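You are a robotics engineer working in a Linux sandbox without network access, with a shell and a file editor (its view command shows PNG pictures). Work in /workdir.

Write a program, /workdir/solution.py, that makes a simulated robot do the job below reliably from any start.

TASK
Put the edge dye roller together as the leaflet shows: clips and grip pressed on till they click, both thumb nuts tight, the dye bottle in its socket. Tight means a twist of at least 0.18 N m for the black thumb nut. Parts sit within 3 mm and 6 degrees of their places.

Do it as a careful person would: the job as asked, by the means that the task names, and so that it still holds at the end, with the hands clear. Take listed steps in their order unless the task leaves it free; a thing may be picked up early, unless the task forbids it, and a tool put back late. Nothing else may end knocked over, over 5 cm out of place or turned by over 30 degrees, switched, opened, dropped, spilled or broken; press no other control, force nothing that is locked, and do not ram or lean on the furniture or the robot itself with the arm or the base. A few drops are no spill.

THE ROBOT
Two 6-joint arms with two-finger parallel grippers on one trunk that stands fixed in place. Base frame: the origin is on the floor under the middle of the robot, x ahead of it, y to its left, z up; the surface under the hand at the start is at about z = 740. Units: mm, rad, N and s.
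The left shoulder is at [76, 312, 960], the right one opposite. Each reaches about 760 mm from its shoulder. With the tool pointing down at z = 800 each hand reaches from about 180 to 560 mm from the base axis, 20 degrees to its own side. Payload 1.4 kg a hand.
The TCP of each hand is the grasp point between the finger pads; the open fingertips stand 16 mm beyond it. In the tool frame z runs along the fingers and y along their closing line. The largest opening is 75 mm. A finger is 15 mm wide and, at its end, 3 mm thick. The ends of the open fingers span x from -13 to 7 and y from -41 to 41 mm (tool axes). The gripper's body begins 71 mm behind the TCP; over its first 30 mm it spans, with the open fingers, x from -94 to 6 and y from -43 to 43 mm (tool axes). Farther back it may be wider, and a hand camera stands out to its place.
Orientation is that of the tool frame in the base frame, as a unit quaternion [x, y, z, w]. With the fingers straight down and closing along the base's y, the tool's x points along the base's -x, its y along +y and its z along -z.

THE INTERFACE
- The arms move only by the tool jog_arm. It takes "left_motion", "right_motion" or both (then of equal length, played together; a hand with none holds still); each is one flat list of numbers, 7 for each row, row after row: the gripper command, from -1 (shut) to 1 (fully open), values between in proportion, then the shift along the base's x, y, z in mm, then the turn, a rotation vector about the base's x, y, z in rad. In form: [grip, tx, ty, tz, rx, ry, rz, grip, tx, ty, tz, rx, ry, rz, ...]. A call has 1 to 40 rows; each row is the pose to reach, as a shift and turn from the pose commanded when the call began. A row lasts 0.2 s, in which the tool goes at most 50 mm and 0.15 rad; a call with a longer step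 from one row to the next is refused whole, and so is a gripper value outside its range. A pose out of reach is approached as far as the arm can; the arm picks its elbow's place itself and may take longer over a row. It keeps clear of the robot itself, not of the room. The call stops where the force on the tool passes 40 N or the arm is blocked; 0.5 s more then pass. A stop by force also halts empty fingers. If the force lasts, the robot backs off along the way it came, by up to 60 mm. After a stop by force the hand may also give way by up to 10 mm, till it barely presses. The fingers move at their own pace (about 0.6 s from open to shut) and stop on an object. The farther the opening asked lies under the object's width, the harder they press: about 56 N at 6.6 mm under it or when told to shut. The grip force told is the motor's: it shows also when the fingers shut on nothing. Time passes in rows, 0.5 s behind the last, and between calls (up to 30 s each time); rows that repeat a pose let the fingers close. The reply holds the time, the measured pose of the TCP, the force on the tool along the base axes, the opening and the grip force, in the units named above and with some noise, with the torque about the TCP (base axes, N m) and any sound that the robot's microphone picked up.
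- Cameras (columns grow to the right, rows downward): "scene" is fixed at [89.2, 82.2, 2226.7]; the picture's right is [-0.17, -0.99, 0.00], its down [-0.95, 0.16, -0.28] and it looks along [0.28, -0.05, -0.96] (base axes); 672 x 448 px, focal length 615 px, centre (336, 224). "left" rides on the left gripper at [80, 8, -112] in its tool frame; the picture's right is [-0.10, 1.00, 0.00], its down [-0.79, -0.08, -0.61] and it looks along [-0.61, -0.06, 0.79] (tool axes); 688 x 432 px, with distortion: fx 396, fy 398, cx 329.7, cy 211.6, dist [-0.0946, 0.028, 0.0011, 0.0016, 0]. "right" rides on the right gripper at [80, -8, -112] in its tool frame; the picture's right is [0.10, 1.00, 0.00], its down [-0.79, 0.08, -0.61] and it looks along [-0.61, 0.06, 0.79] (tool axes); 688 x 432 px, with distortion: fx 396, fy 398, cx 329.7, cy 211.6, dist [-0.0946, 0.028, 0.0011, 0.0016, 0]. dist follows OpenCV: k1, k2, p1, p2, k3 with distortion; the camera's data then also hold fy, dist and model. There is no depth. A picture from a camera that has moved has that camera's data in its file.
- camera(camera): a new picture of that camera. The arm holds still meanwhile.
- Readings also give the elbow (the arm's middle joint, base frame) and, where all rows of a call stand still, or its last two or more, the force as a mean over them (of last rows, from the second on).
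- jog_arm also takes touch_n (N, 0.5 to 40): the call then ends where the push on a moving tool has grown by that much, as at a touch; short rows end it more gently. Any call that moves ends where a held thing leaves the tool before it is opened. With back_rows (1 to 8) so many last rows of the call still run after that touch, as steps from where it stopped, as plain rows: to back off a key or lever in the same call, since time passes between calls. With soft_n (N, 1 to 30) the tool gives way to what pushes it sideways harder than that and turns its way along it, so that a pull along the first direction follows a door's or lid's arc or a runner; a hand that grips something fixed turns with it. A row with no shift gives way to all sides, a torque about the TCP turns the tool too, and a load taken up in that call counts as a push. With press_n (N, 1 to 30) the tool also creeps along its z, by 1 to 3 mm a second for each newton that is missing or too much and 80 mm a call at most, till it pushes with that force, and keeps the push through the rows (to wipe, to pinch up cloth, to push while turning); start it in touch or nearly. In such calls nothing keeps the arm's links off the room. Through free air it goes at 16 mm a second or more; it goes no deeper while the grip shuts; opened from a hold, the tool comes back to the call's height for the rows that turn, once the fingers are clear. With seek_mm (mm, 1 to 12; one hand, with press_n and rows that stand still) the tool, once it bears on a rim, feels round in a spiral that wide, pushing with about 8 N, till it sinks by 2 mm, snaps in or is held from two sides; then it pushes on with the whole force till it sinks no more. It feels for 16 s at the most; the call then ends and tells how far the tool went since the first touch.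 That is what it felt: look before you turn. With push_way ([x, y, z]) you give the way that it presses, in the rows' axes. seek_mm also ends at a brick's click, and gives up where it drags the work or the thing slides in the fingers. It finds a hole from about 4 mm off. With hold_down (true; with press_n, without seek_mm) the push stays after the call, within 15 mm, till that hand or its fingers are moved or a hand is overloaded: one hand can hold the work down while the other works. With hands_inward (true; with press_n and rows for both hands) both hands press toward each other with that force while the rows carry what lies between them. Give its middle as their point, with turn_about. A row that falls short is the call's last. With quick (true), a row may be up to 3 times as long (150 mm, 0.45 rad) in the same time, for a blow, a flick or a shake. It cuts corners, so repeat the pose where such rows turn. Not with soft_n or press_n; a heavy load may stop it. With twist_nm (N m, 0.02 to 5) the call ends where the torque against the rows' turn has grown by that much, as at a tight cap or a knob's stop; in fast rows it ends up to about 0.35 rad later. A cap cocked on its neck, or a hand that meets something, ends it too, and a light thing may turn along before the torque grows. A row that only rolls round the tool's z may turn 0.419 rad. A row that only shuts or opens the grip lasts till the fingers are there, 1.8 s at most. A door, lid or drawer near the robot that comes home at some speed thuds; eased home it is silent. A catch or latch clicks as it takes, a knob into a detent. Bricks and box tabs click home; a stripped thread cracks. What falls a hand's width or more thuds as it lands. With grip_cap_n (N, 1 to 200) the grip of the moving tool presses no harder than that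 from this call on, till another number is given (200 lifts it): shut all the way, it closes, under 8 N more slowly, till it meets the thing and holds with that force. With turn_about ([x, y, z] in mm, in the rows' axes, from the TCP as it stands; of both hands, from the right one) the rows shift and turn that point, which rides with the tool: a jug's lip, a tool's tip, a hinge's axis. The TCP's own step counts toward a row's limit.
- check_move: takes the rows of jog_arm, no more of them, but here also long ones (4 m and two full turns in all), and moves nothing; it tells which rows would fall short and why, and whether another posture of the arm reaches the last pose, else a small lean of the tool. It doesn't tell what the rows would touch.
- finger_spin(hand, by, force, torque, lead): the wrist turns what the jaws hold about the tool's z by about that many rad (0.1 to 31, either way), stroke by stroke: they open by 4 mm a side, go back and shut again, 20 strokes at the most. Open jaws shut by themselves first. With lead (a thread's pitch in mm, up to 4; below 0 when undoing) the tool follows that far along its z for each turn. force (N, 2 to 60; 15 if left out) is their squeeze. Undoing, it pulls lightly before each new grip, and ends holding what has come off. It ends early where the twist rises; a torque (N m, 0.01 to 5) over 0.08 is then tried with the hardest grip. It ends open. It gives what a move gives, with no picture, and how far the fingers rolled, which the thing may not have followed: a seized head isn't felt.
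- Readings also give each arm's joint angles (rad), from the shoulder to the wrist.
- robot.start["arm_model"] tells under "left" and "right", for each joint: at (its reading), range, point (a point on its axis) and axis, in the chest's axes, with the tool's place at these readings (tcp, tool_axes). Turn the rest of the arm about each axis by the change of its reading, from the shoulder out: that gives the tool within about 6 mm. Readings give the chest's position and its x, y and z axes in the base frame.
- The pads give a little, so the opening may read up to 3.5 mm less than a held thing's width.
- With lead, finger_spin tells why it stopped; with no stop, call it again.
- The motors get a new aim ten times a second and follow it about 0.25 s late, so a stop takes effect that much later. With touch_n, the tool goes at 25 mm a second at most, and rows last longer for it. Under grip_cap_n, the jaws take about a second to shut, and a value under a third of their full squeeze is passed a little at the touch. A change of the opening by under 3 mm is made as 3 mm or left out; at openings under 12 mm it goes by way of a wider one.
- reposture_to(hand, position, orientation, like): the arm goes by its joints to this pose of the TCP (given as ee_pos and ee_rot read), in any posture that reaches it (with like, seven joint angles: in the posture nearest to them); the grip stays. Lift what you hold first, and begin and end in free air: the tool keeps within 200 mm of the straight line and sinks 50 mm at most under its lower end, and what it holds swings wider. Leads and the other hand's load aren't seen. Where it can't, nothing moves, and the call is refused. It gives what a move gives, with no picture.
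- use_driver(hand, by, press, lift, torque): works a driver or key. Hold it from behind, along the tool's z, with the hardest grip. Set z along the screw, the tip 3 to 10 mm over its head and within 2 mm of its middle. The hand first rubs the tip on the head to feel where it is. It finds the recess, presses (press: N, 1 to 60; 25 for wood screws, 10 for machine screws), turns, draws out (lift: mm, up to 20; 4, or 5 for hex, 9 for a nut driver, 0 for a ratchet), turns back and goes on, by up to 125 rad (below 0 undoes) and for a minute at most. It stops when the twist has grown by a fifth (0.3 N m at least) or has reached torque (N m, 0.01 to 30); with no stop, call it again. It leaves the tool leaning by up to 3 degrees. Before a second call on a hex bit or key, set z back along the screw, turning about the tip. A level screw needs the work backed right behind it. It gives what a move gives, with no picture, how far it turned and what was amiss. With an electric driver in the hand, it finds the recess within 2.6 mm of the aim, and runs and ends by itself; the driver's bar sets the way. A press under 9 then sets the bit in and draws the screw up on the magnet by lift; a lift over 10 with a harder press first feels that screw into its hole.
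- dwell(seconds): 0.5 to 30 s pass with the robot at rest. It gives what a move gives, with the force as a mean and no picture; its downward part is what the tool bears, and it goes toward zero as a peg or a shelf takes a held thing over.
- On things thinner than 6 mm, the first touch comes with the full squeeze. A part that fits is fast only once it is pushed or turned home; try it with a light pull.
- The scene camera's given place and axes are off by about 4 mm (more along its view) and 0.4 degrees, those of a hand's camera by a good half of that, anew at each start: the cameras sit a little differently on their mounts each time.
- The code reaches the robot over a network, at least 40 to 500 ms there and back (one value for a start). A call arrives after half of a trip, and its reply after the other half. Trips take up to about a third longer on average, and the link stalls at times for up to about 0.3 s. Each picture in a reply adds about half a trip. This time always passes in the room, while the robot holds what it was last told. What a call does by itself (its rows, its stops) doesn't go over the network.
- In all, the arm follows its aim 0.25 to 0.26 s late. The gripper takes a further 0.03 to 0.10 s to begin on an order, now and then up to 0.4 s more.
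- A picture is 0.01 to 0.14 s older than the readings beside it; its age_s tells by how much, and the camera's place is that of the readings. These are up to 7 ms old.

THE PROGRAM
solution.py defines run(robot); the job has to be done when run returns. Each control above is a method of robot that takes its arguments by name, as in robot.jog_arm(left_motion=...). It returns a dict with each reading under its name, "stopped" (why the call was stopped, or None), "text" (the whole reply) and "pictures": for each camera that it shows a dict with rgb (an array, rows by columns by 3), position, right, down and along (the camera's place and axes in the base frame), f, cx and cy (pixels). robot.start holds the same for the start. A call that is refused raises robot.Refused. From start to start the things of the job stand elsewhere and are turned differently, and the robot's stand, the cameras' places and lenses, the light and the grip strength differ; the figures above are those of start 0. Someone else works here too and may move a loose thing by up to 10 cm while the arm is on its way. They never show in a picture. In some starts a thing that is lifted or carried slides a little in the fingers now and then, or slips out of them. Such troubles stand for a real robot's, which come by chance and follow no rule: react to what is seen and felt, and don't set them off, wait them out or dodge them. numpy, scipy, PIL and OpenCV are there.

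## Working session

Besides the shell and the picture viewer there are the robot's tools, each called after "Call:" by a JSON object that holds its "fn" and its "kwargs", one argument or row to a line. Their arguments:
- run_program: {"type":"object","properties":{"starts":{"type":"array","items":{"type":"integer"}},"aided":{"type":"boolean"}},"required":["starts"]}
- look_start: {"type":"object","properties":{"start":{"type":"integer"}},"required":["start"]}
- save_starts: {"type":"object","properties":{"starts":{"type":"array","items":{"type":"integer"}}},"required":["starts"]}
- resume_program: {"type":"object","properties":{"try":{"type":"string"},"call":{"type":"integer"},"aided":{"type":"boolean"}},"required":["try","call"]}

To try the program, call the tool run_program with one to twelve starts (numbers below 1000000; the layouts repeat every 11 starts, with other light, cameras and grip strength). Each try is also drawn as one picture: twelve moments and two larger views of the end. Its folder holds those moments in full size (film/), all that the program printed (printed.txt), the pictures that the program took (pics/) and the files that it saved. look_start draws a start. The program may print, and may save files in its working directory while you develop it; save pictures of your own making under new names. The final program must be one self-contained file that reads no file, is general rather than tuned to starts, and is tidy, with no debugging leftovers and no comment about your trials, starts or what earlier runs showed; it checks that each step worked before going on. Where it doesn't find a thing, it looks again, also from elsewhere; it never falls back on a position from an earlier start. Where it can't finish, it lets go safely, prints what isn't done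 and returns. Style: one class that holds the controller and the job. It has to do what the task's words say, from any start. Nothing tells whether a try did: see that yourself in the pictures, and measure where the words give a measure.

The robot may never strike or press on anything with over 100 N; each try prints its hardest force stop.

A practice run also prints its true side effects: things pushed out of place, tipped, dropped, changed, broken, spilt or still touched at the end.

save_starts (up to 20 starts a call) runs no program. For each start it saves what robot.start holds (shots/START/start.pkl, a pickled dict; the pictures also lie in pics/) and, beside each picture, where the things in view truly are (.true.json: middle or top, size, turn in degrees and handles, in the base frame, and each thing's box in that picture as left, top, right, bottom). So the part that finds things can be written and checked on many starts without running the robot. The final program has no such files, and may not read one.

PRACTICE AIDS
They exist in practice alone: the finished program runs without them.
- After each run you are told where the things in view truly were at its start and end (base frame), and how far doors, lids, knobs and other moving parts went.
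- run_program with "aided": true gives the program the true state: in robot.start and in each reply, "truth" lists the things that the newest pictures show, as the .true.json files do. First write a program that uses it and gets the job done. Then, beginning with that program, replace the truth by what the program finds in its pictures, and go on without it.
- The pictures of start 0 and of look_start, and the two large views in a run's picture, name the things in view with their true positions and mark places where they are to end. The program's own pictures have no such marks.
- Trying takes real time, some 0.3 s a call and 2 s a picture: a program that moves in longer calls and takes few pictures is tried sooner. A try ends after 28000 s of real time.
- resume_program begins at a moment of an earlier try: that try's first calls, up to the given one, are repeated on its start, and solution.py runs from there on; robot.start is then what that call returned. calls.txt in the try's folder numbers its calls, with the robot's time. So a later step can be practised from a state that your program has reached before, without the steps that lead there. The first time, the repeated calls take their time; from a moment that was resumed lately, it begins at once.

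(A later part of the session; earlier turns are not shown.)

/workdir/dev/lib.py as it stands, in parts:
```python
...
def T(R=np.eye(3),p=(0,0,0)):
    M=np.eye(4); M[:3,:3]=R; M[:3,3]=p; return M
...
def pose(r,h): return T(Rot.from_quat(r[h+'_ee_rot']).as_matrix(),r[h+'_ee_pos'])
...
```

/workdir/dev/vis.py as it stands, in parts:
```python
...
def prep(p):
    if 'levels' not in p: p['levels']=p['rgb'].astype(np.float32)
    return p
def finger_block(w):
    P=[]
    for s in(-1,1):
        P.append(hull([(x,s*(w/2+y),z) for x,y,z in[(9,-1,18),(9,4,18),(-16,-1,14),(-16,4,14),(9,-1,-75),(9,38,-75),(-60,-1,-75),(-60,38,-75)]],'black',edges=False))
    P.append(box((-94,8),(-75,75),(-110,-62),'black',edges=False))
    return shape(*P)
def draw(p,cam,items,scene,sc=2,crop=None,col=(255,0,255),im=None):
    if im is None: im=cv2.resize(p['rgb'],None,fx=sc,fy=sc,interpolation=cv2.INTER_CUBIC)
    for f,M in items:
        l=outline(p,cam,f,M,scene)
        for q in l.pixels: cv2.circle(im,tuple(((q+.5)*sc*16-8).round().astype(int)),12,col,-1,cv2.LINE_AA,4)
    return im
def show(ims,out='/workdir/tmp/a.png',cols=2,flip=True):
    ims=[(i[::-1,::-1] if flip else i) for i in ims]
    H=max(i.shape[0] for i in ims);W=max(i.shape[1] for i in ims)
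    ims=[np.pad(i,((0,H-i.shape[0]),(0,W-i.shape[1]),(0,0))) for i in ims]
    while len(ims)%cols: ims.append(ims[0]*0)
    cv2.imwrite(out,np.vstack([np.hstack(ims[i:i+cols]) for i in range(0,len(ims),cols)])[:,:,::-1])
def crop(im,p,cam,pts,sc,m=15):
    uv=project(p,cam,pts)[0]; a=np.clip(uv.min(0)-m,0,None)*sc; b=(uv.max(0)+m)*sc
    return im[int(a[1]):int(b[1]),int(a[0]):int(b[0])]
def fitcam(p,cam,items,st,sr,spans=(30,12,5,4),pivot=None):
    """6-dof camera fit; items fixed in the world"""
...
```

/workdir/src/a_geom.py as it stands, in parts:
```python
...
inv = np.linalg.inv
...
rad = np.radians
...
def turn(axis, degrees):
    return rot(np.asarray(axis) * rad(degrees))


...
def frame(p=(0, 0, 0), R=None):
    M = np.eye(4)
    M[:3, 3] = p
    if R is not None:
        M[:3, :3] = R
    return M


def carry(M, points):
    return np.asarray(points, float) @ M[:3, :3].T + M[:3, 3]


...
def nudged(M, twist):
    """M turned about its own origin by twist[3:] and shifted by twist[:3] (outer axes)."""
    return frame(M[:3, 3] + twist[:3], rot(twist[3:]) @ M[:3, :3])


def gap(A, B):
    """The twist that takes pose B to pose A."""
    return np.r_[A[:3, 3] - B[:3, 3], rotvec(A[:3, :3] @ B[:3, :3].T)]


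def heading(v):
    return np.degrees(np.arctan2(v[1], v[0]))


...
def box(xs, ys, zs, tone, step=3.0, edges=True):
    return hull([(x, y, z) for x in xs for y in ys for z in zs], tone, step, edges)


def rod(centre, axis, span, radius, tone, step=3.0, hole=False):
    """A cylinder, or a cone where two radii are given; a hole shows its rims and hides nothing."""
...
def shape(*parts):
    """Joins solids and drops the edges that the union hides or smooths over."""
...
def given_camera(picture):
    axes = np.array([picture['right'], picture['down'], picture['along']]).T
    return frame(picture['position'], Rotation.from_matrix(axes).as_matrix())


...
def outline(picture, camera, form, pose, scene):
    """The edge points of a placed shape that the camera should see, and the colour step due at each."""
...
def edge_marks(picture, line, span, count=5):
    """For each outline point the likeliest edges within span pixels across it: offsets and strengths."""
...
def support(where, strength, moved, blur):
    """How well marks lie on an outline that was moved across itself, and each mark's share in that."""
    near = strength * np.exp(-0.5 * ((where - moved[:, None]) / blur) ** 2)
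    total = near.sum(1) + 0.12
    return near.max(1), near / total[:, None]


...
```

View /workdir/tmp/a.png

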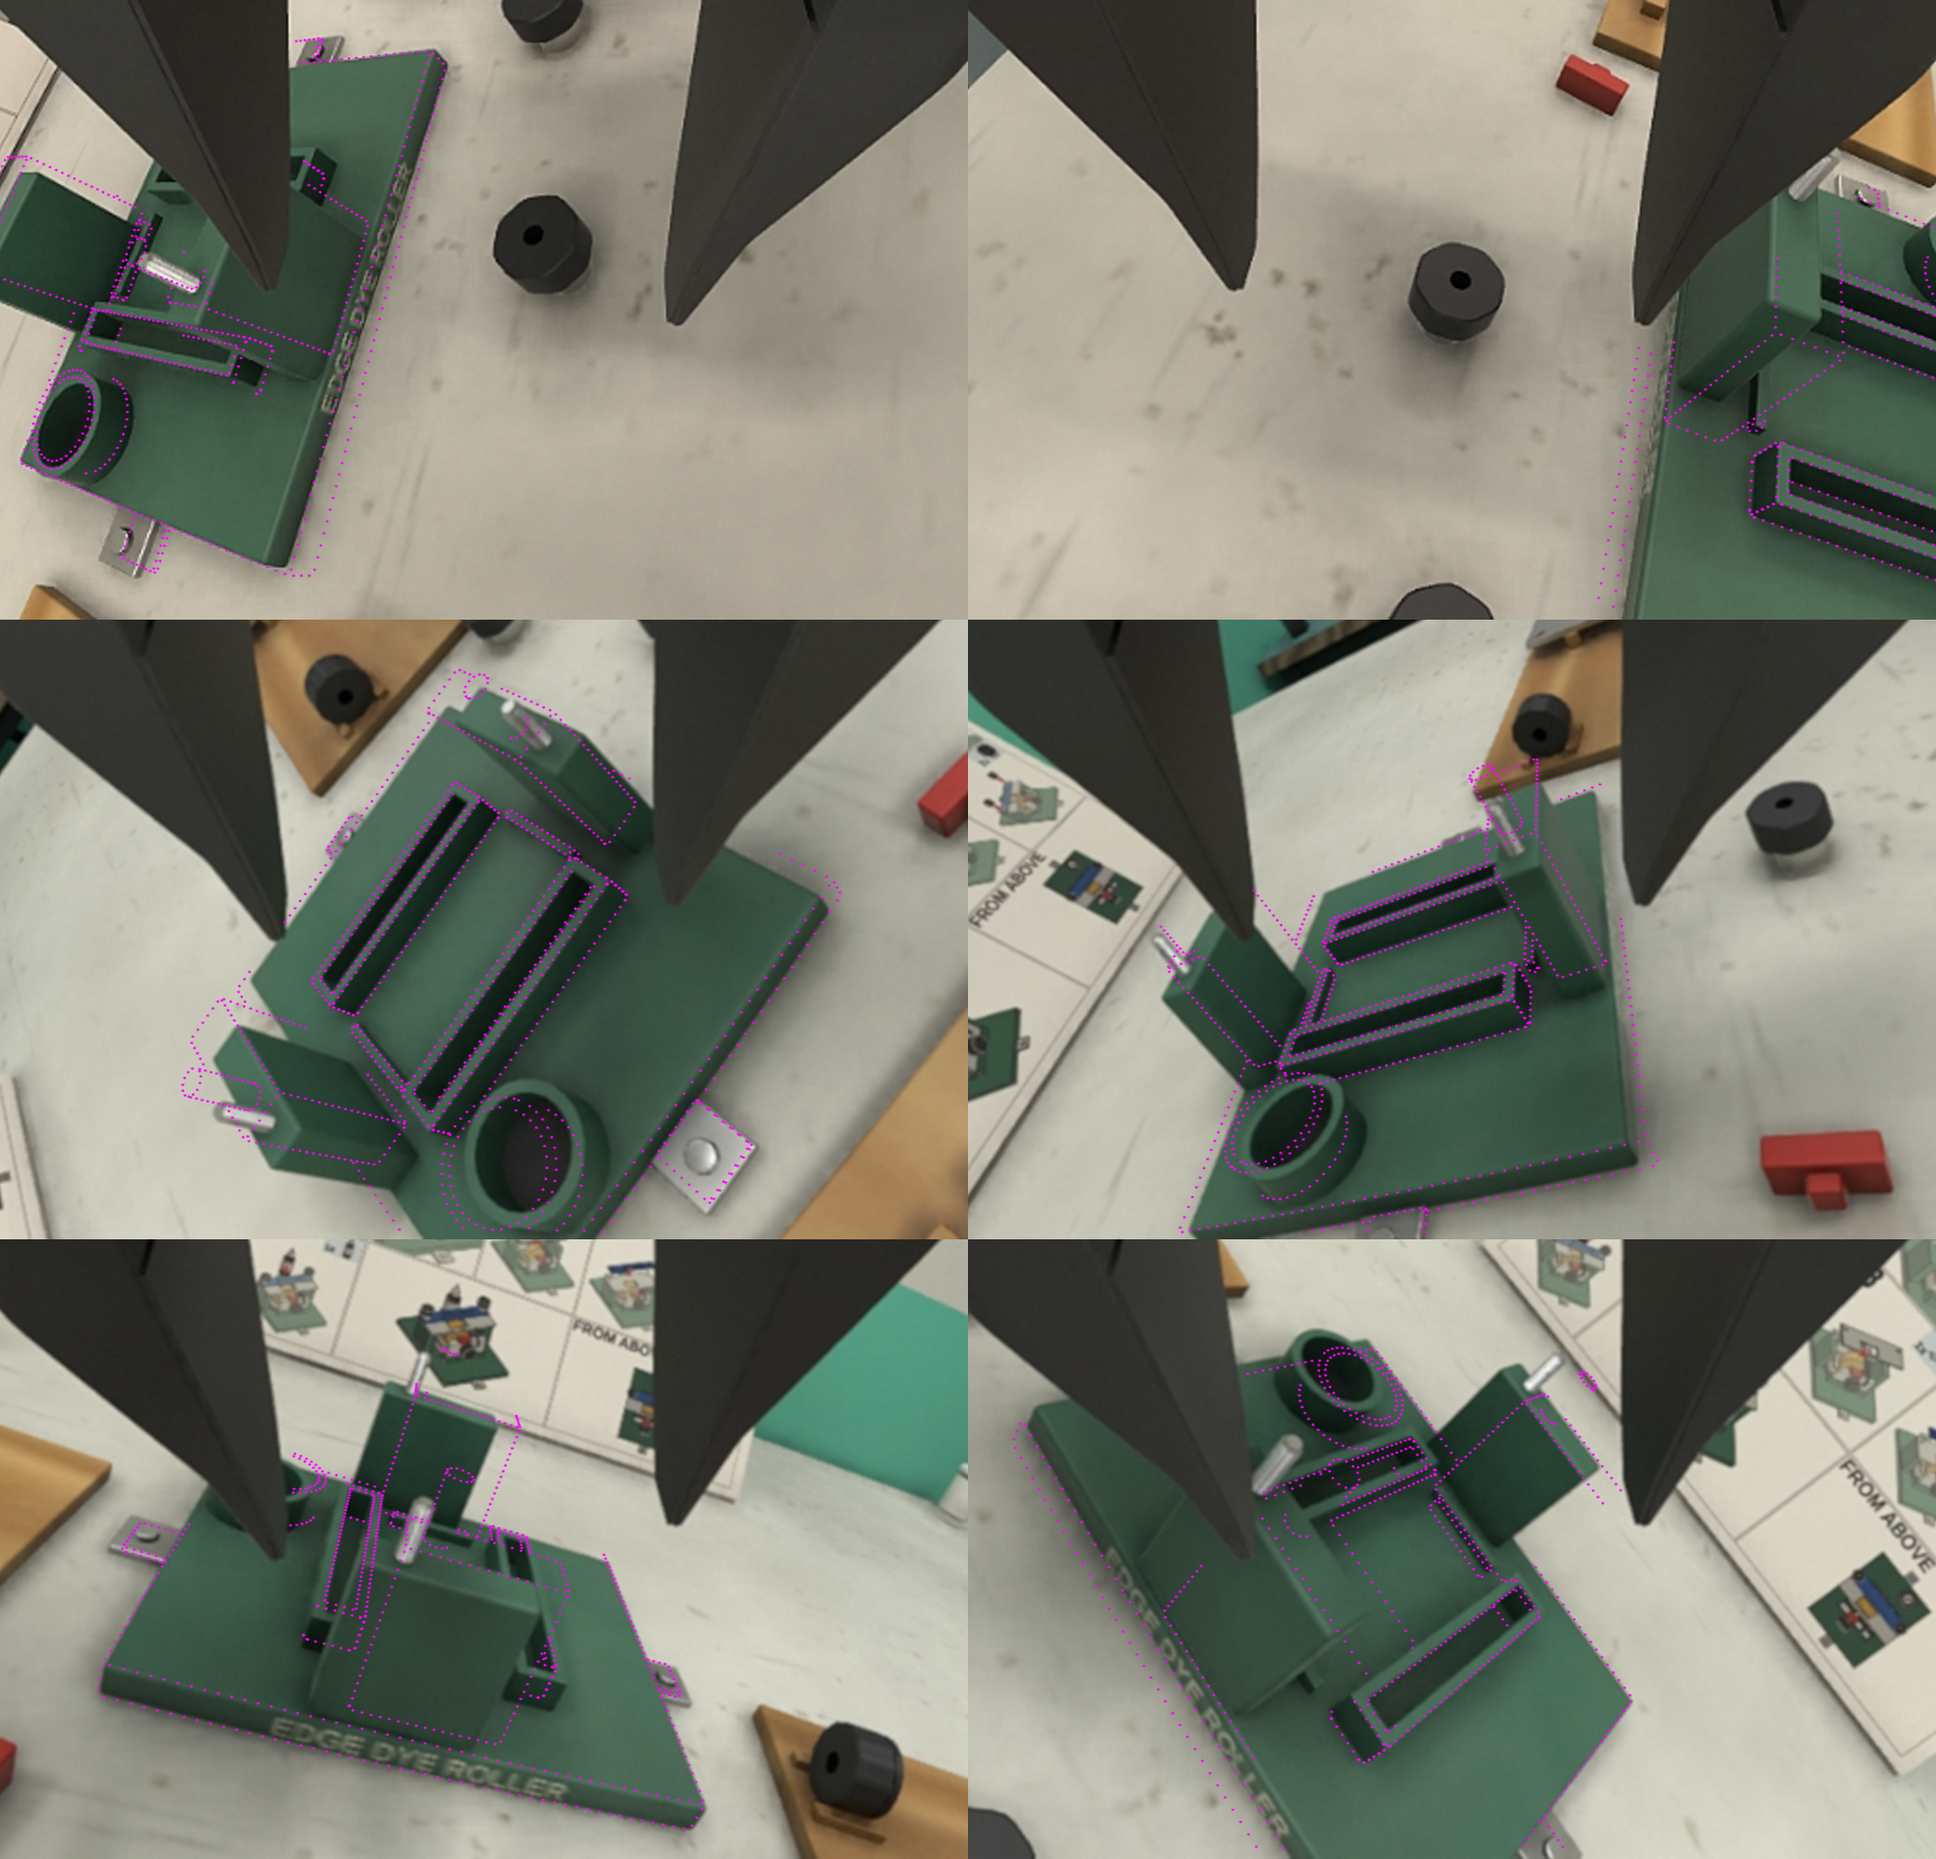

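```bash
cd /workdir; cat > dev/shapes0.py <<'E'
D=dict(
 base=dict(bx0=-80,bx1=80,by0=-98,by1=98,bz=12,px0=62,px1=78,py0=-17,py1=33,pz=69,sx=70,sy=26,sz=92,sr=3.2,c=35,wi=5.5,wo=9,li=45.5,lo=49,wz=26,r0=49,r1=52,ry=18,rz=18,ox=44,oy=75,oz=30,oro=21,ori=17.5,tw=12,tl=120,tz=2.5),
 cheek=dict(nw=4.5,nz=34,s0=28,s1=34,sz=32),
 wiper=dict(h=18,t=15),
 clip=dict(z=6,h=14.4,pl=4,pw=5),
 roller=dict(w=10,r=28,ar=4,a0=-68,a1=42,c0=24,c1=28,cr=6),
 grip=dict(r=16,h=10.5,hr=4),
 nut=dict(r=13.5,z=11,cr=9.5,hr=3.3,h=25),
 bottle=dict(r=16,l0=18,l1=52,b=60,s=68,cr=9,c=80,n0=4.5,n1=2,h=97),
 trough=dict(w=2.5,x=48,y=26,h=28),
 plate=dict(hx=70,hy=20,hr=3.8,wx=23,w0=-20,w1=5,t=5),
 fence=dict(t=4,wx=40,w=-9.5,hx=70,hy=0,hr=3.8),
 lboard=dict(z=9,rl=30,r0=5.5,r1=11,rz=17),
 rboard=dict(z=9,bx=45,bw=4,b0=-148,b1=-17,bz=21),
)
def S_base(d):
    d=Record(**d); g='green'; P=[box((d.bx0,d.bx1),(d.by0,d.by1),(0,d.bz),g,4.01)]
    for s in (-1,1):
        P+=[box((s*d.px0,s*d.px1),(d.py0,d.py1),(d.bz,d.pz),g)]
        P+=[rod((s*d.sx,d.sy,0),Z,(d.pz,d.sz),d.sr,'steel',2)]
        c=s*d.c; z=(d.bz,d.wz)
        P+=[box((-d.lo,d.lo),(c-d.wo,c-d.wi),z,g),box((-d.lo,d.lo),(c+d.wi,c+d.wo),z,g),box((-d.lo,-d.li),(c-d.wi,c+d.wi),z,g),box((d.li,d.lo),(c-d.wi,c+d.wi),z,g)]
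        P+=[box((s*d.r0,s*d.r1),(-d.ry,d.ry),(d.bz,d.rz),g)]
        P+=[box((-d.tw,d.tw),(d.by1 if s>0 else d.by0,s*d.tl),(0,d.tz),'steel')]
    P+=[rod((d.ox,d.oy,0),Z,(d.bz,d.oz),d.oro,g),rod((d.ox,d.oy,0),Z,(d.bz,d.oz),d.ori,g,hole=True)]
    return shape(*P)
def S_cheek(d):
    d=Record(**d); y=(-5,5)
    return shape(*[box(x,y,(0,z),'steel',2.01) for x,z in(((-45,-d.nw),46),((-d.nw,d.nw),d.nz),((d.nw,d.s0),46),((d.s0,d.s1),d.sz),((d.s1,45),46))])
def S_wiper(d): return shape(box((-2.5,2.5),(-46,46),(0,d['h']),'black',2.01),box((-2.5,2.5),(-d['t'],d['t']),(d['h'],24),'black',2.01))
def S_clip(d): return shape(box((-14,14),(-7,7),(d['z'],d['h']),'red',1.51),box((-d['pl'],d['pl']),(-d['pw'],d['pw']),(0,d['z']),'red',1.51))
def S_roller(d):
    d=Record(**d); o=(0,0,0)
    return shape(rod(o,Y,(-d.w,d.w),d.r,'brass'),rod(o,Y,(d.a0,d.a1),d.ar,'steel',2),rod(o,Y,(d.c0,d.c1),d.cr,'steel',2),rod(o,Y,(-d.c1,-d.c0),d.cr,'steel',2))
def S_grip(d): return shape(rod((0,0,0),Y,(-d['h'],d['h']),d['r'],'black',2),rod((0,0,0),Y,(-5,d['h']),d['hr'],'black',1.5,hole=True))
def S_nut(d): return shape(rod((0,0,0),Z,(d['z'],d['h']),d['r'],'black',2),rod((0,0,0),Z,(0,d['z']),d['cr'],'steel',2),rod((0,0,0),Z,(0,d['h']),d['hr'],'black',1.5,hole=True))
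def S_bottle(d):
    d=Record(**d); o=(0,0,0)
    return shape(rod(o,Z,(0,d.l0),d.r,'brown'),rod(o,Z,(d.l0,d.l1),d.r,'white'),rod(o,Z,(d.l1,d.b),d.r,'brown'),rod(o,Z,(d.b,d.s),(d.r,d.cr),'brown'),rod(o,Z,(d.s,d.c),d.cr,'white'),rod(o,Z,(d.c,d.h),(d.n0,d.n1),'white'))
def S_trough(d):
    d=Record(**d); z=(0,d.h); c='cream'; xi=d.x-d.w; yi=d.y-d.w
    return shape(box((-d.x,d.x),(-d.y,-yi),z,c),box((-d.x,d.x),(yi,d.y),z,c),box((-d.x,-xi),(-yi,yi),z,c),box((xi,d.x),(-yi,yi),z,c),box((-xi,xi),(-yi,yi),(0,d.w),c))
def S_plate(d):
    d=Record(**d); z=(0,d.t); c='steel'
    return shape(box((-80,80),(-29,d.w0),z,c),box((-80,80),(d.w1,29),z,c),box((-80,-d.wx),(d.w0,d.w1),z,c),box((d.wx,80),(d.w0,d.w1),z,c),*[rod((s*d.hx,d.hy,0),Z,z,d.hr,c,1.5,hole=True) for s in(-1,1)])
def S_fence(d):
    d=Record(**d); c='blue'
    return shape(box((-80,80),(-13.5,13.5),(0,d.t),c),box((-d.wx,d.wx),(-13.5,d.w),(d.t,20),c),*[rod((s*d.hx,d.hy,0),Z,(0,d.t),d.hr,c,1.5,hole=True) for s in(-1,1)])
def S_lboard(d):
    d=Record(**d)
    return shape(box((-85,85),(-145,145),(0,d.z),'wood',4.01),*[box((-30-d.rl,-30+d.rl),(c+s*d.r0,c+s*d.r1),(d.z,d.rz),'wood') for c in(25,-35) for s in(-1,1)])
def S_rboard(d):
    d=Record(**d)
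    return shape(box((-90,90),(-150,150),(0,d.z),'wood',4.01),*[box((s*d.bx-d.bw,s*d.bx+d.bw),(d.b0,d.b1),(d.z,d.bz),'wood') for s in(-1,1)])
E
cat > dev/ba.py <<'E'
exec(open('/workdir/dev/vis.py').read()); exec(open('/workdir/dev/shapes0.py').read())
from scipy.spatial import cKDTree
L=[prep(p) for p in pickle.load(open('/workdir/dev/survey.pkl','rb'))]
def F(x,y,z,a): return frame((x,y,z),turn(Z,a))
def objs():
    O={'base':('base',F(532,-46,740,0),8),'lboard':('lboard',F(495,239,740,-4),.4),'cheek1':('cheek',F(467,266,749,-4),.4),'cheek2':('cheek',F(463,206,749,-4),.4),'wiper':('wiper',F(554,220,749,-4),.4),
     'clip1':('clip',F(576,418,740,20),.4),'clip2':('clip',F(406,68,747,167)@frame(R=turn(X,90))@frame((0,0,-7.2)),.4),'nut1':('nut',F(379,-62,740,0),.4),'nut2':('nut',F(404,-159,740,0),.4),
     'bottle':('bottle',F(656,231,740,0),.4),'trough':('trough',F(701,373,740,-57),.4)}
    O.update({'rboardA':('rboard',F(419,-362,740,-7),.4),'rollerA':('roller',F(380,-271,781,-7)@frame((0,13,0)),.5),'plateA':('plate',F(413,-413,761,-7),.4),'fenceA':('fence',F(404,-487,761,-7),.4),'gripA':('grip',F(474,-237,765,-7),.4)})
    O.update({'rboardB':('rboard',F(414,-339,740,-9),.4),'rollerB':('roller',F(379,-243,781,-10)@frame((0,13,0)),.5),'gripB':('grip',F(475,-217,765,-27),.4)})
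    return O
O0=objs(); ST='/workdir/dev/ba_state.pkl'
def names(i): return [n for n in O0 if n[-1] not in 'AB' or (n[-1]=='A')==(i<20)]
FB=finger_block(75)
def build(): return {k:globals()['S_'+k](D[k]) for k in D}
def mount(p): return inv(lib.pose(p['read'],p['hand']))@given_camera(p)
def load():
    global D
    st=pickle.load(open(ST,'rb')); D=st['D']; return st['O'],st['tools']
def save(O,tools): pickle.dump(dict(D=D,O=O,tools=tools),open(ST,'wb'))
def cams(O,tools,spans,st,sr,ids=None):
    Sh=build()
    for i in ids or range(len(L)):
        p=L[i]; items=[(Sh[O0[n][0]],O[n]) for n in names(i)]
        _,tools[i],q,n,_=fitcam(p,tools[i]@mount(p),items,st,sr,spans); g=gap(tools[i],lib.pose(p['read'],p['hand']))
        print(i,p['hand'],round(q,2),n,g[:3],np.degrees(g[3:]))
def ba(O,tools,blurs,dsig=2,ids=None):
    ids=list(ids or range(len(L)))
    for blur in blurs:
        Sh=build(); dP={}; col={}; n=0
        for k in D:
            A=Sh[k].rows; key=lambda r:np.c_[r[:,0],r[:,2]*3,r[:,3]*3]; dP[k]=[]
            for a in D[k]:
                B=globals()['S_'+k](dict(D[k],**{a:D[k][a]+.01})).rows
                dist,j=cKDTree(key(B)).query(key(A)); d=(B[j,0]-A[:,0])/.01; d[dist>.05]=0; dP[k].append(d)
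            dP[k]=np.stack(dP[k],2); col[k]=np.arange(n,n+len(D[k])); n+=len(D[k])
        nd=n
        for o in O: col['o'+o]=np.arange(n,n+3); n+=3
        for i in ids: col[i]=np.arange(n,n+6); n+=6
        H=np.zeros((n,n)); b=np.zeros(n); H[np.arange(nd),np.arange(nd)]=1/dsig**2; qs=[]
        for o in O:
            s=O0[o][2]; w=1/np.array([s,s,rad(s)])**2; H[col['o'+o],col['o'+o]]+=w; b[col['o'+o]]+=w*gap(O0[o][1],O[o])[[0,1,5]]
        for i in ids:
            p=L[i]; tool=tools[i]; cam=tool@mount(p); scene=[(Sh[O0[o][0]],O[o]) for o in names(i)]+[(FB,tool)]
            w=1/np.array([8]*3+[.05]*3)**2; H[col[i],col[i]]+=w; b[col[i]]+=w*gap(lib.pose(p['read'],p['hand']),tool)
            for o in names(i):
                k=O0[o][0]; l=outline(p,cam,Sh[k],O[o],scene)
                if not len(l.index): continue
                W,St=edge_marks(p,l,int(blur*3+2)); q,sh=support(W,St,np.zeros(len(W)),blur); qs.append(q)
                w=sh.sum(1)/blur**2*.3; r=(sh*W).sum(1)/(sh.sum(1)+1e-9)
                Jm=np.c_[np.einsum('ni,nik->nk',l.gain@O[o][:3,:3],dP[k][l.index]),l.gain[:,:2],np.cross(l.points-O[o][:3,3],l.gain)[:,2],-l.gain,-np.cross(l.points-tool[:3,3],l.gain)]
                c=np.r_[col[k],col['o'+o],col[i]]; H[np.ix_(c,c)]+=(Jm.T*w)@Jm; b[c]+=Jm.T@(w*r)
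        x=np.linalg.solve(H,b)*1.3; sd=np.sqrt(np.diag(inv(H)))
        for k in D:
            for a,j in zip(D[k],col[k]): D[k][a]=float(round(D[k][a]+x[j],2))
        for o in O: e=x[col['o'+o]]; O[o]=nudged(O[o],np.array([e[0],e[1],0,0,0,e[2]]))
        for i in ids: tools[i]=nudged(tools[i],x[col[i]])
        print('blur',blur,'q',np.concatenate(qs).mean().round(3),flush=True)
    for k in D: print(k,' '.join(f'{a}={D[k][a]}'+('?' if sd[j]>.25 else '') for a,j in zip(D[k],col[k])))
    print({o:(O[o][:3,3].round(1).tolist(),round(float(heading(O[o][:3,0])),1)) for o in O})
def look(O,tools,pairs,sc=3,cols=3,out='/workdir/tmp/a.png'):
    Sh=build(); ims=[]
    for i,o,*z in pairs:
        s=z[0] if z else sc
        p=L[i]; cam=tools[i]@mount(p); items=[(Sh[O0[n][0]],O[n]) for n in names(i)]
        ims.append(crop(draw(p,cam,items,items+[(FB,tools[i])],s),p,cam,carry(O[o],Sh[O0[o][0]].corners),s,8)[:620,:660])
    show(ims,out,cols)
E
cat > tmp/t1.py <<'E'
exec(open('/workdir/dev/ba.py').read())
O={n:v[1] for n,v in O0.items()}; tools=[lib.pose(p['read'],p['hand']) for p in L]
cams(O,tools,(45,25,12,5),8,3)
ba(O,tools,(4,4,3,3,2,2))
save(O,tools)
look(O,tools,[(47,'base',2),(50,'base',2),(2,'rollerA'),(17,'plateA',2),(19,'fenceA',2),(33,'cheek2'),(52,'bottle',4),(52,'trough',4),(48,'clip2',6)])
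E
time timeout 500 python3 tmp/t1.py
```

```text
0 right 0.55 627 [-2.17  2.6  -3.1 ] [-1.75 -0.87  0.92]
1 right 0.58 721 [ 0.11  0.65 -2.79] [-1.59 -0.59  0.6 ]
2 right 0.59 957 [-0.31 -1.68 -0.18] [-0.66 -0.55  1.07]
3 right 0.59 508 [1.16 3.06 2.92] [-2.3   0.48  0.35]
4 right 0.54 457 [-3.11 -4.88 -2.58] [ 1.07 -2.48  0.39]
5 right 0.56 616 [-0.13  4.96  0.61] [-1.8  -0.68  0.92]
6 right 0.56 1027 [-0.28  3.4  -0.94] [-1.18 -0.67  0.69]
7 right 0.61 1578 [-0.77 -1.46 -0.68] [-1.1  -0.22  0.6 ]
8 right 0.58 1157 [-3.2   4.24  0.85] [-1.16  0.07  0.95]
9 right 0.62 757 [-1.39  0.15 -2.67] [-1.25 -0.56  0.76]
10 right 0.63 482 [-1.82 -0.76  0.27] [-0.72 -0.5   0.84]
11 right 0.56 882 [-1.28  4.24  1.45] [-1.49  0.04  0.93]
12 right 0.52 1027 [ 0.11 -1.47  0.15] [-1.14 -0.17  1.02]
13 right 0.63 803 [0.53 2.59 1.54] [-1.01 -0.18  1.4 ]
14 right 0.55 542 [1.79 3.22 1.89] [-0.85  0.23  1.43]
15 right 0.64 525 [-0.94  4.22 -0.4 ] [-0.36  0.3   0.96]
16 right 0.64 543 [-1.12  1.43 -0.1 ] [-0.2   0.31  0.58]
17 right 0.6 567 [-1.65  0.72 -0.21] [-0.12 -0.18  0.92]
18 right 0.63 772 [-0.77  0.72 -0.14] [-0.17 -0.06  0.81]
19 right 0.6 587 [0.71 0.96 0.47] [0.05 0.33 0.77]
20 right 0.56 1536 [ 3.97 -4.39 -4.56] [-1.03 -0.73  0.93]
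21 right 0.62 1471 [ 0.85 -3.91 -2.72] [-1.37 -1.06  0.81]
22 right 0.56 974 [-1.66 -2.86 -0.89] [-1.32 -0.57  1.18]
23 right 0.56 1585 [ 1.3  -3.87 -4.17] [-0.78 -0.44  1.25]
24 right 0.59 1128 [-1.15 -2.92 -0.39] [-1.39 -0.67  0.71]
25 right 0.51 892 [ 3.69  2.13 -8.78] [-0.72 -1.86  1.32]
26 right 0.52 956 [ 7.82  6.43 -3.58] [-0.91  0.23  0.76]
27 right 0.53 1266 [-3.4   6.52  4.18] [-2.46 -0.52 -0.79]
28 right 0.54 922 [-1.7  -1.66  4.24] [-1.37  0.54  0.39]
29 left 0.49 1028 [2.76 3.43 5.75] [ 0.03 -0.68 -0.75]
30 left 0.54 921 [-0.39  2.47  4.37] [ 0.15 -1.23 -1.29]
31 left 0.62 1406 [-1.58  1.15  4.54] [ 0.33 -0.59 -1.12]
32 left 0.54 1068 [-2.64 -0.79  4.61] [ 0.16 -0.81 -1.23]
33 left 0.53 1046 [-1.04 -3.3   5.18] [ 0.23 -0.5  -0.84]
34 left 0.58 1181 [-3.65 -2.21  6.14] [ 0.65 -0.58 -0.77]
35 left 0.54 1496 [-4.07  0.41  5.18] [ 0.72 -0.89 -0.68]
36 left 0.6 1497 [-3.23  3.04  6.08] [ 0.39 -0.63 -0.76]
37 left 0.57 1474 [-2.1   2.86  6.13] [ 0.44 -1.3  -1.1 ]
38 left 0.51 1316 [0.43 2.81 8.  ] [ 0.23 -0.64 -0.7 ]
39 left 0.47 1238 [0.57 2.11 6.85] [ 0.39 -0.71 -1.03]
40 left 0.56 1771 [-2.46  2.57  5.17] [ 0.55 -0.66 -0.84]
41 left 0.52 1078 [-3.41 -0.8   5.01] [ 0.6  -0.81 -0.74]
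42 left 0.5 1055 [5.2  7.54 9.99] [ 0.35 -0.5  -1.18]
43 left 0.49 1137 [-2.52  2.71  7.15] [ 0.45 -1.12 -0.36]
44 left 0.52 1550 [-1.31  3.5   4.49] [ 0.21 -0.84 -0.7 ]
45 left 0.54 1147 [-1.62  3.72  4.41] [ 0.09 -0.58 -0.75]
46 left 0.48 1109 [-6.05  3.32  6.4 ] [ 0.08 -1.   -1.26]
47 left 0.45 1394 [0.39 5.07 6.64] [ 0.28 -0.71 -0.36]
48 left 0.47 1262 [-2.72  4.34  4.22] [ 0.22 -1.44 -0.46]
49 left 0.44 1298 [-4.59  8.36  4.83] [-0.07 -0.81 -1.4 ]
50 left 0.48 901 [-7.56  3.9   5.65] [ 0.63 -1.12 -0.5 ]
51 left 0.48 786 [-0.43  1.75  6.03] [ 0.79 -0.22 -0.87]
52 left 0.45 711 [-3.03  0.5   3.64] [ 0.72 -1.29 -0.71]
53 left 0.47 577 [-2.8   0.28  1.62] [ 0.87 -0.79 -0.91]
54 left 0.54 513 [-9.02 -1.02  5.11] [-0.19 -1.61 -1.96]
55 left 0.56 489 [-1.26  0.48  5.02] [ 0.73 -0.94 -1.18]
56 left 0.49 632 [-2.22  0.51  5.74] [ 1.01 -0.29 -0.61]
57 left 0.58 383 [-3.82 -2.78  6.46] [-0.39 -0.46 -0.76]
blur 4 q 0.801
blur 4 q 0.839
blur 3 q 0.825
blur 3 q 0.843
blur 2 q 0.795
blur 2 q 0.817
base bx0=-79.79 bx1=79.82? by0=-100.53 by1=99.45 bz=10.55 px0=62.86 px1=77.83 py0=-13.96 py1=39.53 pz=67.77 sx=70.67 sy=27.35 sz=86.54 sr=0.46 c=36.27 wi=5.84 wo=7.8 li=46.95 lo=49.25 wz=24.99 r0=51.16 r1=51.43 ry=19.38? rz=15.95 ox=36.64 oy=77.27 oz=26.11 oro=20.39 ori=17.68 tw=11.48 tl=121.68 tz=2.73
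cheek nw=1.6 nz=31.5? s0=29.02 s1=29.18 sz=30.65?
wiper h=15.34 t=13.56
clip z=2.72 h=11.64 pl=6.39 pw=6.0
roller w=9.72 r=27.82 ar=3.16 a0=-63.75 a1=45.41 c0=25.37 c1=29.78 cr=5.52
grip r=16.04 h=9.44 hr=3.24?
nut r=13.75 z=12.35 cr=9.3 hr=2.91 h=24.52
bottle r=15.89 l0=19.8 l1=54.59 b=54.59 s=69.26? cr=8.81 c=81.07? n0=3.57? n1=0.71? h=96.62?
trough w=-0.21 x=46.27 y=23.58 h=26.64
plate hx=70.33 hy=17.19 hr=3.28 wx=15.93 w0=-23.52 w1=1.02 t=4.57
fence t=3.34 wx=35.54? w=-8.55 hx=70.12? hy=1.48? hr=3.4
lboard z=7.92 rl=34.78 r0=5.77 r1=10.98 rz=19.96
rboard z=8.35 bx=45.15 bw=4.92 b0=-145.52? b1=-20.57? bz=20.38?
{'base': ([533.8, -49.4, 740.0], 0.0), 'lboard': ([495.4, 239.1, 740.0], -3.5), 'cheek1': ([466.6, 266.0, 749.0], -3.6), 'cheek2': ([462.9, 206.2, 749.0], -3.6), 'wiper': ([554.6, 220.4, 749.0], -3.5), 'clip1': ([576.8, 418.9, 740.0], 20.0), 'clip2': ([404.0, 59.1, 747.0], 167.4), 'nut1': ([379.4, -61.7, 740.0], 0.0), 'nut2': ([403.7, -158.4, 740.0], -0.0), 'bottle': ([656.3, 231.0, 740.0], 0.0), 'trough': ([700.9, 373.7, 740.0], -57.4), 'rboardA': ([418.9, -362.0, 740.0], -6.8), 'rollerA': ([381.1, -261.2, 781.0], -7.3), 'plateA': ([412.8, -412.6, 761.0], -7.0), 'fenceA': ([403.9, -486.8, 761.0], -6.9), 'gripA': ([473.9, -236.1, 765.0], -7.1), 'rboardB': ([414.3, -338.8, 740.0], -9.5), 'rollerB': ([380.6, -231.7, 781.0], -9.7), 'gripB': ([474.8, -217.0, 765.0], -26.6)}<string>:111: RuntimeWarning: invalid value encountered in divide
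Traceback (most recent call last):
  File "/workdir/tmp/t1.py", line 6, in <module>
    look(O,tools,[(47,'base',2),(50,'base',2),(2,'rollerA'),(17,'plateA',2),(19,'fenceA',2),(33,'cheek2'),(52,'bottle',4),(52,'trough',4),(48,'clip2',6)])
    ~~~~^^^^^^^^^^^^^^^^^^^^^^^^^^^^^^^^^^^^^^^^^^^^^^^^^^^^^^^^^^^^^^^^^^^^^^^^^^^^^^^^^^^^^^^^^^^^^^^^^^^^^^^^^^^^^^^^^^^^^^^^^^^^^^^^^^^^^^^^^^^^^^^^^^
  File "<string>", line 62, in look
  File "<string>", line 15, in build
  File "<string>", line 39, in S_bottle
  File "<string>", line 123, in rod
  File "<string>", line 82, in hull
  File "scipy/spatial/_qhull.pyx", line 2492, in scipy.spatial._qhull.ConvexHull.__init__
  File "scipy/spatial/_qhull.pyx", line 356, in scipy.spatial._qhull._Qhull.__init__
scipy.spatial._qhull.QhullError: QH6154 Qhull precision error: Initial simplex is flat (facet 1 is coplanar with the interior point)

While executing:  | qhull i Qt
Options selected for Qhull 2020.2.r 2020/08/31:
  run-id 1082648145  incidence  Qtriangulate  _pre-merge  _zero-centrum
  _max-width 32  Error-roundoff 7e-14  _one-merge 4.9e-13  _near-inside 2.5e-12
  Visible-distance 1.4e-13  U-max-coplanar 1.4e-13  Width-outside 2.8e-13
  _wide-facet 8.4e-13  _maxoutside 5.6e-13

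The input to qhull appears to be less than 3 dimensional, or a
computation has overflowed.

Qhull could not construct a clearly convex simplex from points:
- p9(v4): 2.9e-15    16    55
- p3(v3): -9.7e-16   -16    55
- p6(v2):    16 -1.9e-15    55
- p0(v1):   -16     0    55

The center point is coplanar with a facet, or a vertex is coplanar
with a neighboring facet.  The maximum round off error for
computing distances is 7e-14.  The center point, facets and distances
to the center point are as follows:

center point 4.441e-16 -4.865e-16    54.59

facet p3 p6 p0 distance=    0
facet p9 p6 p0 distance=    0
facet p9 p3 p0 distance=    0
facet p9 p3 p6 distance=    0

These points either have a maximum or minimum x-coordinate, or
they maximize the determinant for k coordinates.  Trial points
are first selected from points that maximize a coordinate.

The min and max coordinates for each dimension are:
  0:    -15.89     15.89  difference= 31.78
  1:    -15.89     15.89  difference= 31.78
  2:     54.59     54.59  difference=    0

If the input should be full dimensional, you have several options that
may determine an initial simplex:
  - use 'QJ'  to joggle the input and make it full dimensional
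  - use 'QbB' to scale the points to the unit cube
  - use 'QR0' to randomly rotate the input for different maximum points
  - use 'Qs'  to search all points for the initial simplex
  - use 'En'  to specify a maximum roundoff error less than 7e-14.
  - trace execution with 'T3' to see the determinant for each point.

If the input is lower dimensional:
  - use 'QJ' to joggle the input and make it full dimensional
  - use 'Qbk:0Bk:0' to delete coordinate k from the input.  You should
    pick the coordinate with the least range.  The hull will have the
    correct topology.
  - determine the flat containing the points, rotate the points
    into a coordinate plane, and delete the other coordinates.
  - add one or more points to make the input full dimensional.


real	1m4.388s
user	1m25.056s
sys	0m1.079s
```

View /workdir/tmp/a.png

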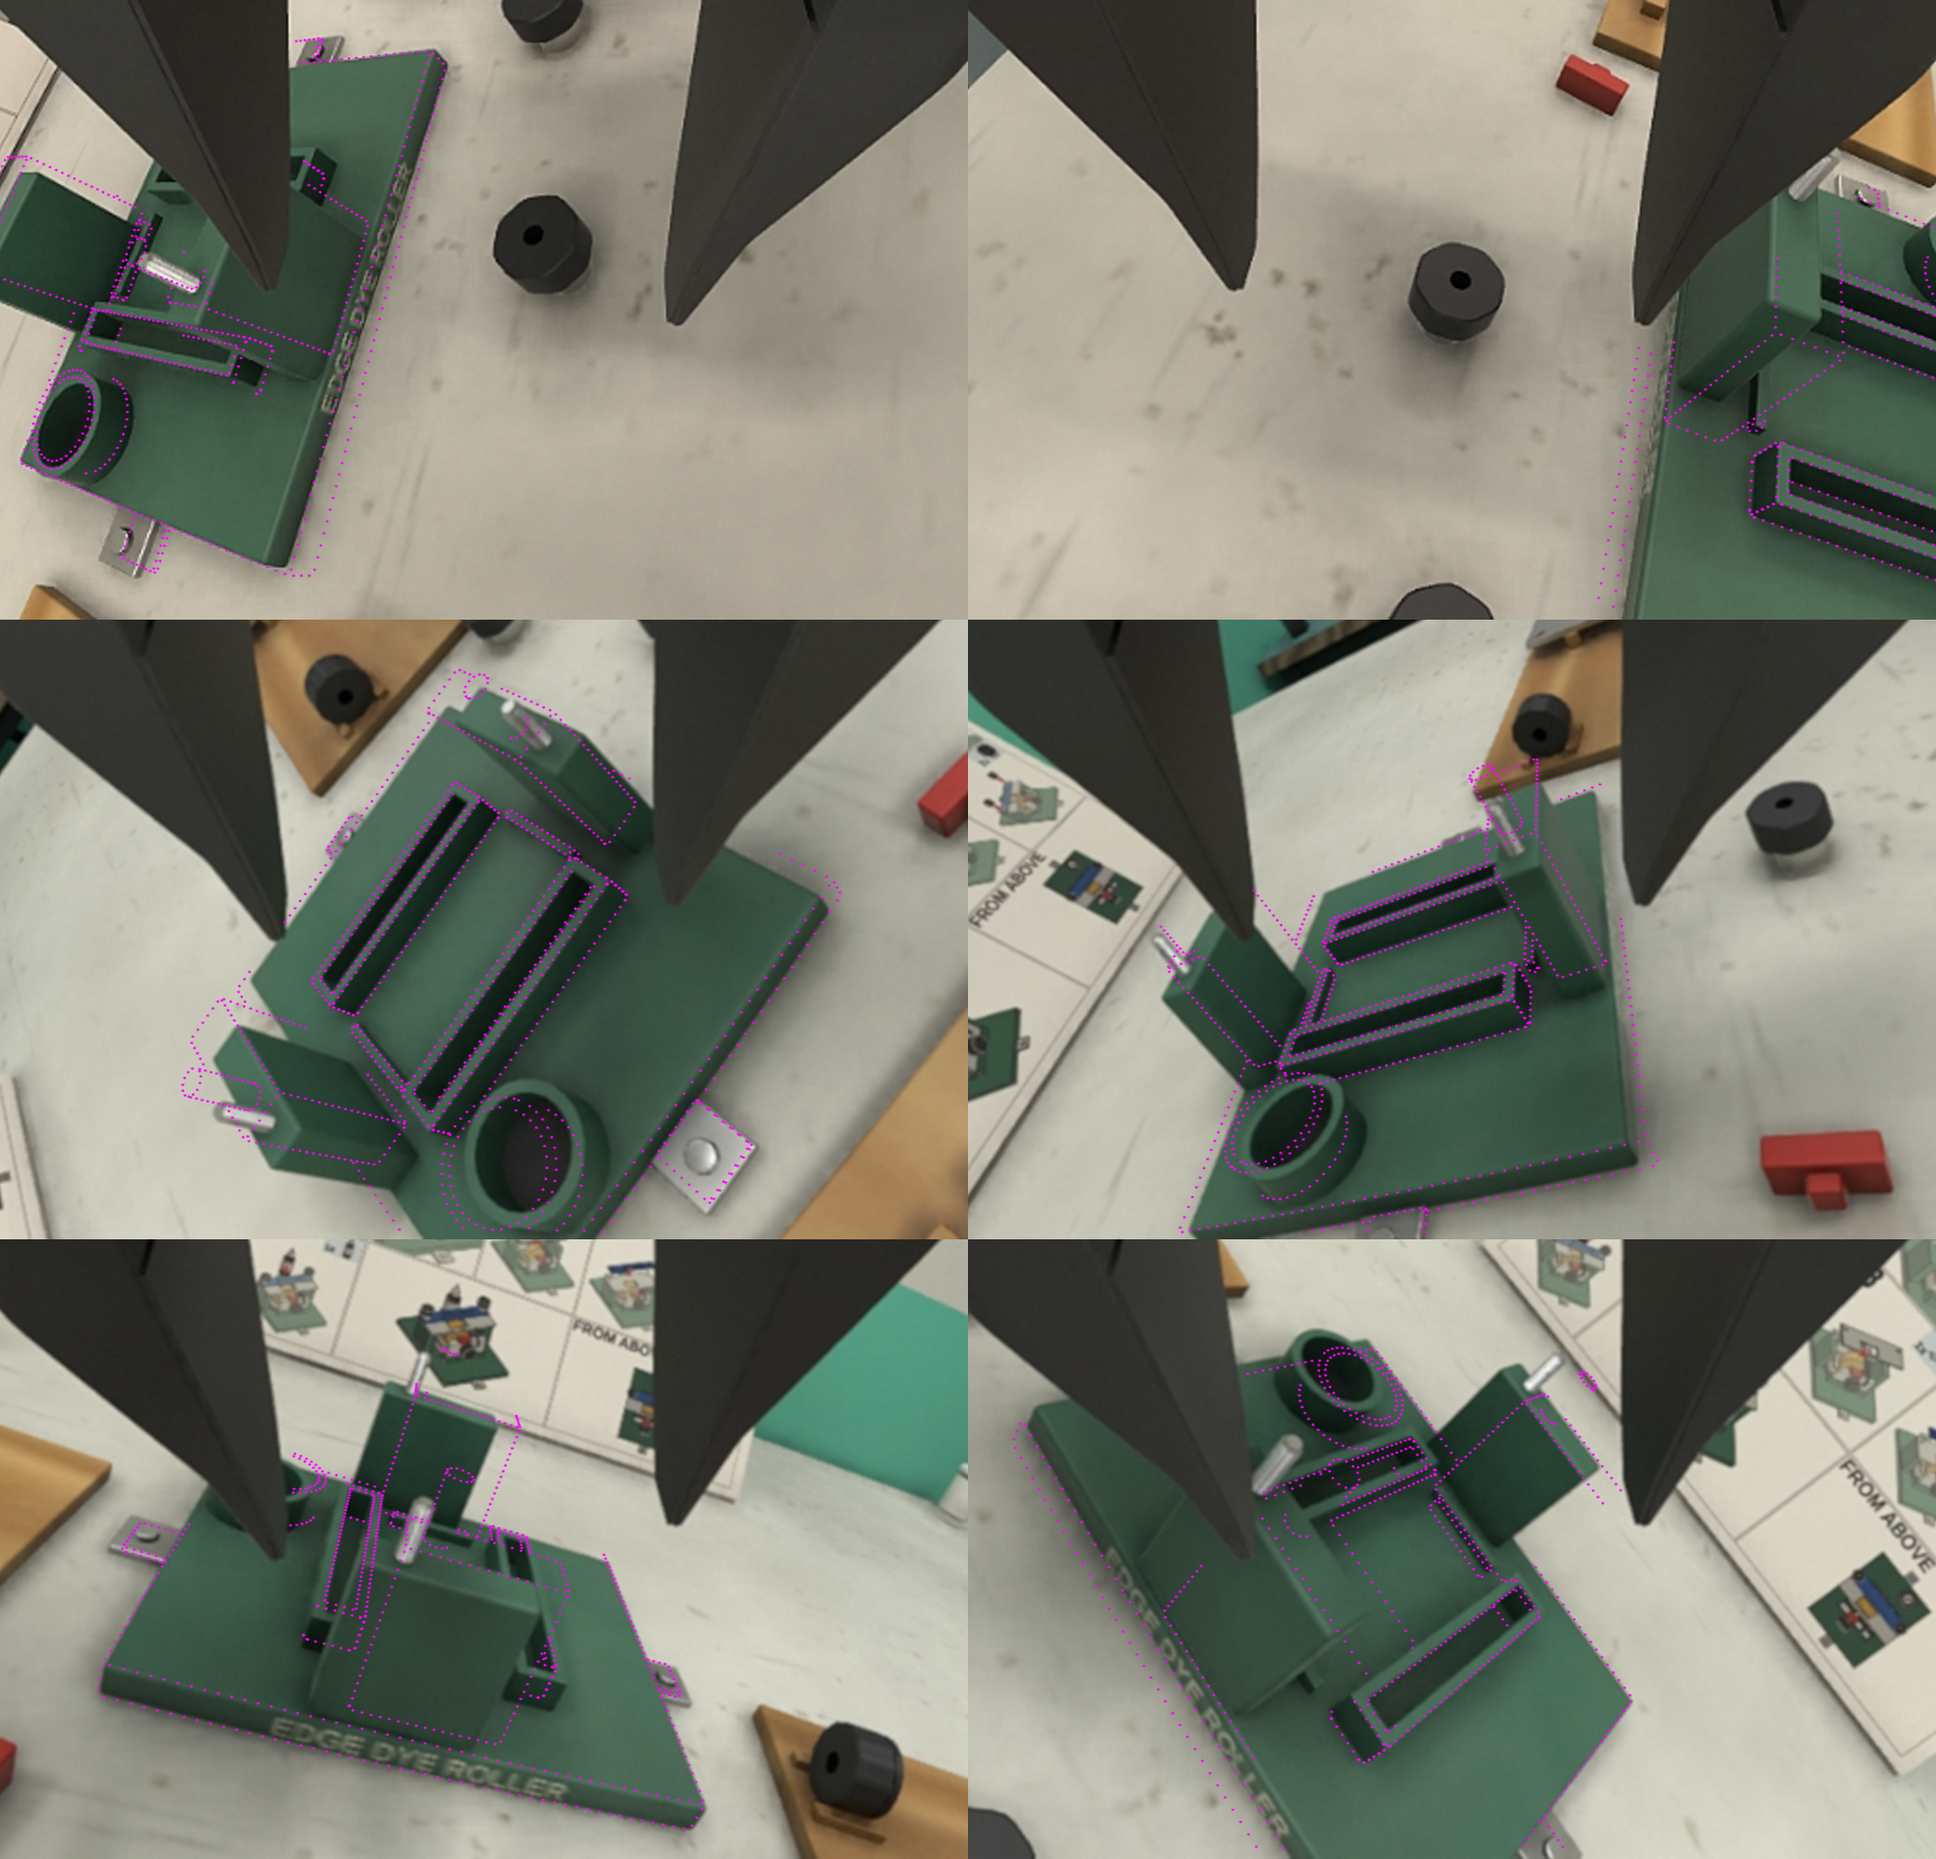

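```bash
cd /workdir; sed -i "s/F(406,68,747,167)@frame(R=turn(X,90))/F(406,68,747,167)@frame(R=turn(X,-90))/; s/F(380,-271,781,-7)@frame((0,13,0))/F(380,-271,781,-7)@frame((0,10,0))/; s/F(379,-243,781,-10)@frame((0,13,0))/F(379,-243,781,-10)@frame((0,10,0))/" dev/ba.py; cat > tmp/t1.py <<'E'
exec(open('/workdir/dev/ba.py').read())
O,tools=load()
O['clip2']=O0['clip2'][1]
D['base'].update(bz=12,px0=62,px1=78,py0=-14,py1=40,pz=69,sx=70,sy=28,sz=89,sr=3,c=36,wi=5.5,wo=8.5,li=46,lo=49,wz=26,r0=49,r1=52,rz=17,oz=27,oro=21,ori=17)
D['cheek'].update(nw=4.5,nz=35,s0=27,s1=33,sz=33); D['wiper'].update(h=17,t=14); D['clip'].update(z=6,h=14.4,pl=4,pw=5)
D['roller'].update(w=10,r=28,ar=4,a0=-65,a1=45,cr=6,c0=25.5,c1=29.5); D['grip'].update(h=10.5,hr=4); D['bottle'].update(b=62,s=69,n0=4,n1=1.8)
D['trough'].update(w=2.5,x=48,y=26,h=28); D['plate'].update(wx=21,w0=-22,w1=3,t=5,hr=3.7);D['fence'].update(t=4,hr=3.7,w=-9.5); D['lboard'].update(z=9); D['rboard'].update(z=9)
cams(O,tools,(5,4),2,.5) if 0 else 0
ba(O,tools,(1.5,1.2,1.2,1,1,1,.8,.8),dsig=.4)
save(O,tools)
look(O,tools,[(47,'base',2),(50,'base',2),(2,'rollerA'),(17,'plateA',2),(19,'fenceA',2),(33,'cheek2'),(52,'bottle',4),(52,'trough',4),(48,'clip2',6)])
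E
time timeout 500 python3 tmp/t1.py 2>&1 | tail -30
```

```text
blur 1.5 q 0.725
blur 1.2 q 0.752
blur 1.2 q 0.78
blur 1 q 0.76
blur 1 q 0.767
blur 1 q 0.769
blur 0.8 q 0.73
blur 0.8 q 0.734
base bx0=-79.82 bx1=79.01 by0=-99.61 by1=99.91 bz=11.18 px0=62.78 px1=77.76 py0=-13.55 py1=39.68 pz=67.3 sx=70.02 sy=28.16 sz=87.11 sr=2.14 c=36.44 wi=5.45 wo=9.37 li=45.61 lo=49.63 wz=25.21 r0=49.17 r1=52.86 ry=19.65 rz=16.76 ox=33.44 oy=78.32 oz=26.8 oro=19.38 ori=18.2 tw=12.0 tl=122.18 tz=2.87
cheek nw=3.37 nz=34.55 s0=28.71 s1=29.4 sz=32.8
wiper h=14.87 t=13.4
clip z=5.71 h=13.66 pl=3.59 pw=3.77
roller w=9.72 r=27.77 ar=3.95 a0=-63.16 a1=46.04 c0=25.72 c1=30.25 cr=6.41
grip r=15.94 h=9.4 hr=4.16
nut r=13.75 z=12.41 cr=9.25 hr=3.1 h=24.52
bottle r=15.72 l0=19.69 l1=54.44 b=60.82 s=69.37 cr=8.83 c=80.75 n0=3.92 n1=1.83 h=97.01
trough w=1.94 x=47.09 y=23.94 h=27.08
plate hx=70.16 hy=17.04 hr=3.79 wx=19.55 w0=-23.59 w1=1.44 t=4.63
fence t=3.76 wx=35.57 w=-8.56 hx=70.07 hy=1.54 hr=3.8
lboard z=8.17 rl=34.88 r0=5.41 r1=11.25 rz=19.83
rboard z=8.08 bx=45.21 bw=4.78 b0=-145.15 b1=-20.47 bz=20.11
{'base': ([533.6, -50.2, 740.0], -0.0), 'lboard': ([495.2, 239.3, 740.0], -3.5), 'cheek1': ([466.8, 266.2, 749.0], -3.5), 'cheek2': ([463.1, 206.2, 749.0], -3.6), 'wiper': ([554.6, 220.6, 749.0], -3.6), 'clip1': ([576.2, 419.1, 740.0], 20.0), 'clip2': ([407.3, 74.8, 747.0], 167.7), 'nut1': ([379.2, -62.1, 740.0], 0.0), 'nut2': ([403.5, -159.0, 740.0], 0.0), 'bottle': ([656.8, 231.2, 740.0], 0.1), 'trough': ([701.3, 374.1, 740.0], -57.6), 'rboardA': ([418.9, -362.7, 740.0], -6.8), 'rollerA': ([380.9, -262.3, 781.0], -6.9), 'plateA': ([412.7, -413.4, 761.0], -6.8), 'fenceA': ([403.7, -487.6, 761.0], -6.9), 'gripA': ([474.3, -236.5, 765.0], -6.9), 'rboardB': ([414.5, -339.8, 740.0], -9.3), 'rollerB':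 ([380.4, -234.7, 781.0], -10.1), 'gripB': ([474.0, -216.5, 765.0], -25.9)}
real	0m58.670s
user	1m5.377s
sys	0m0.464s
```

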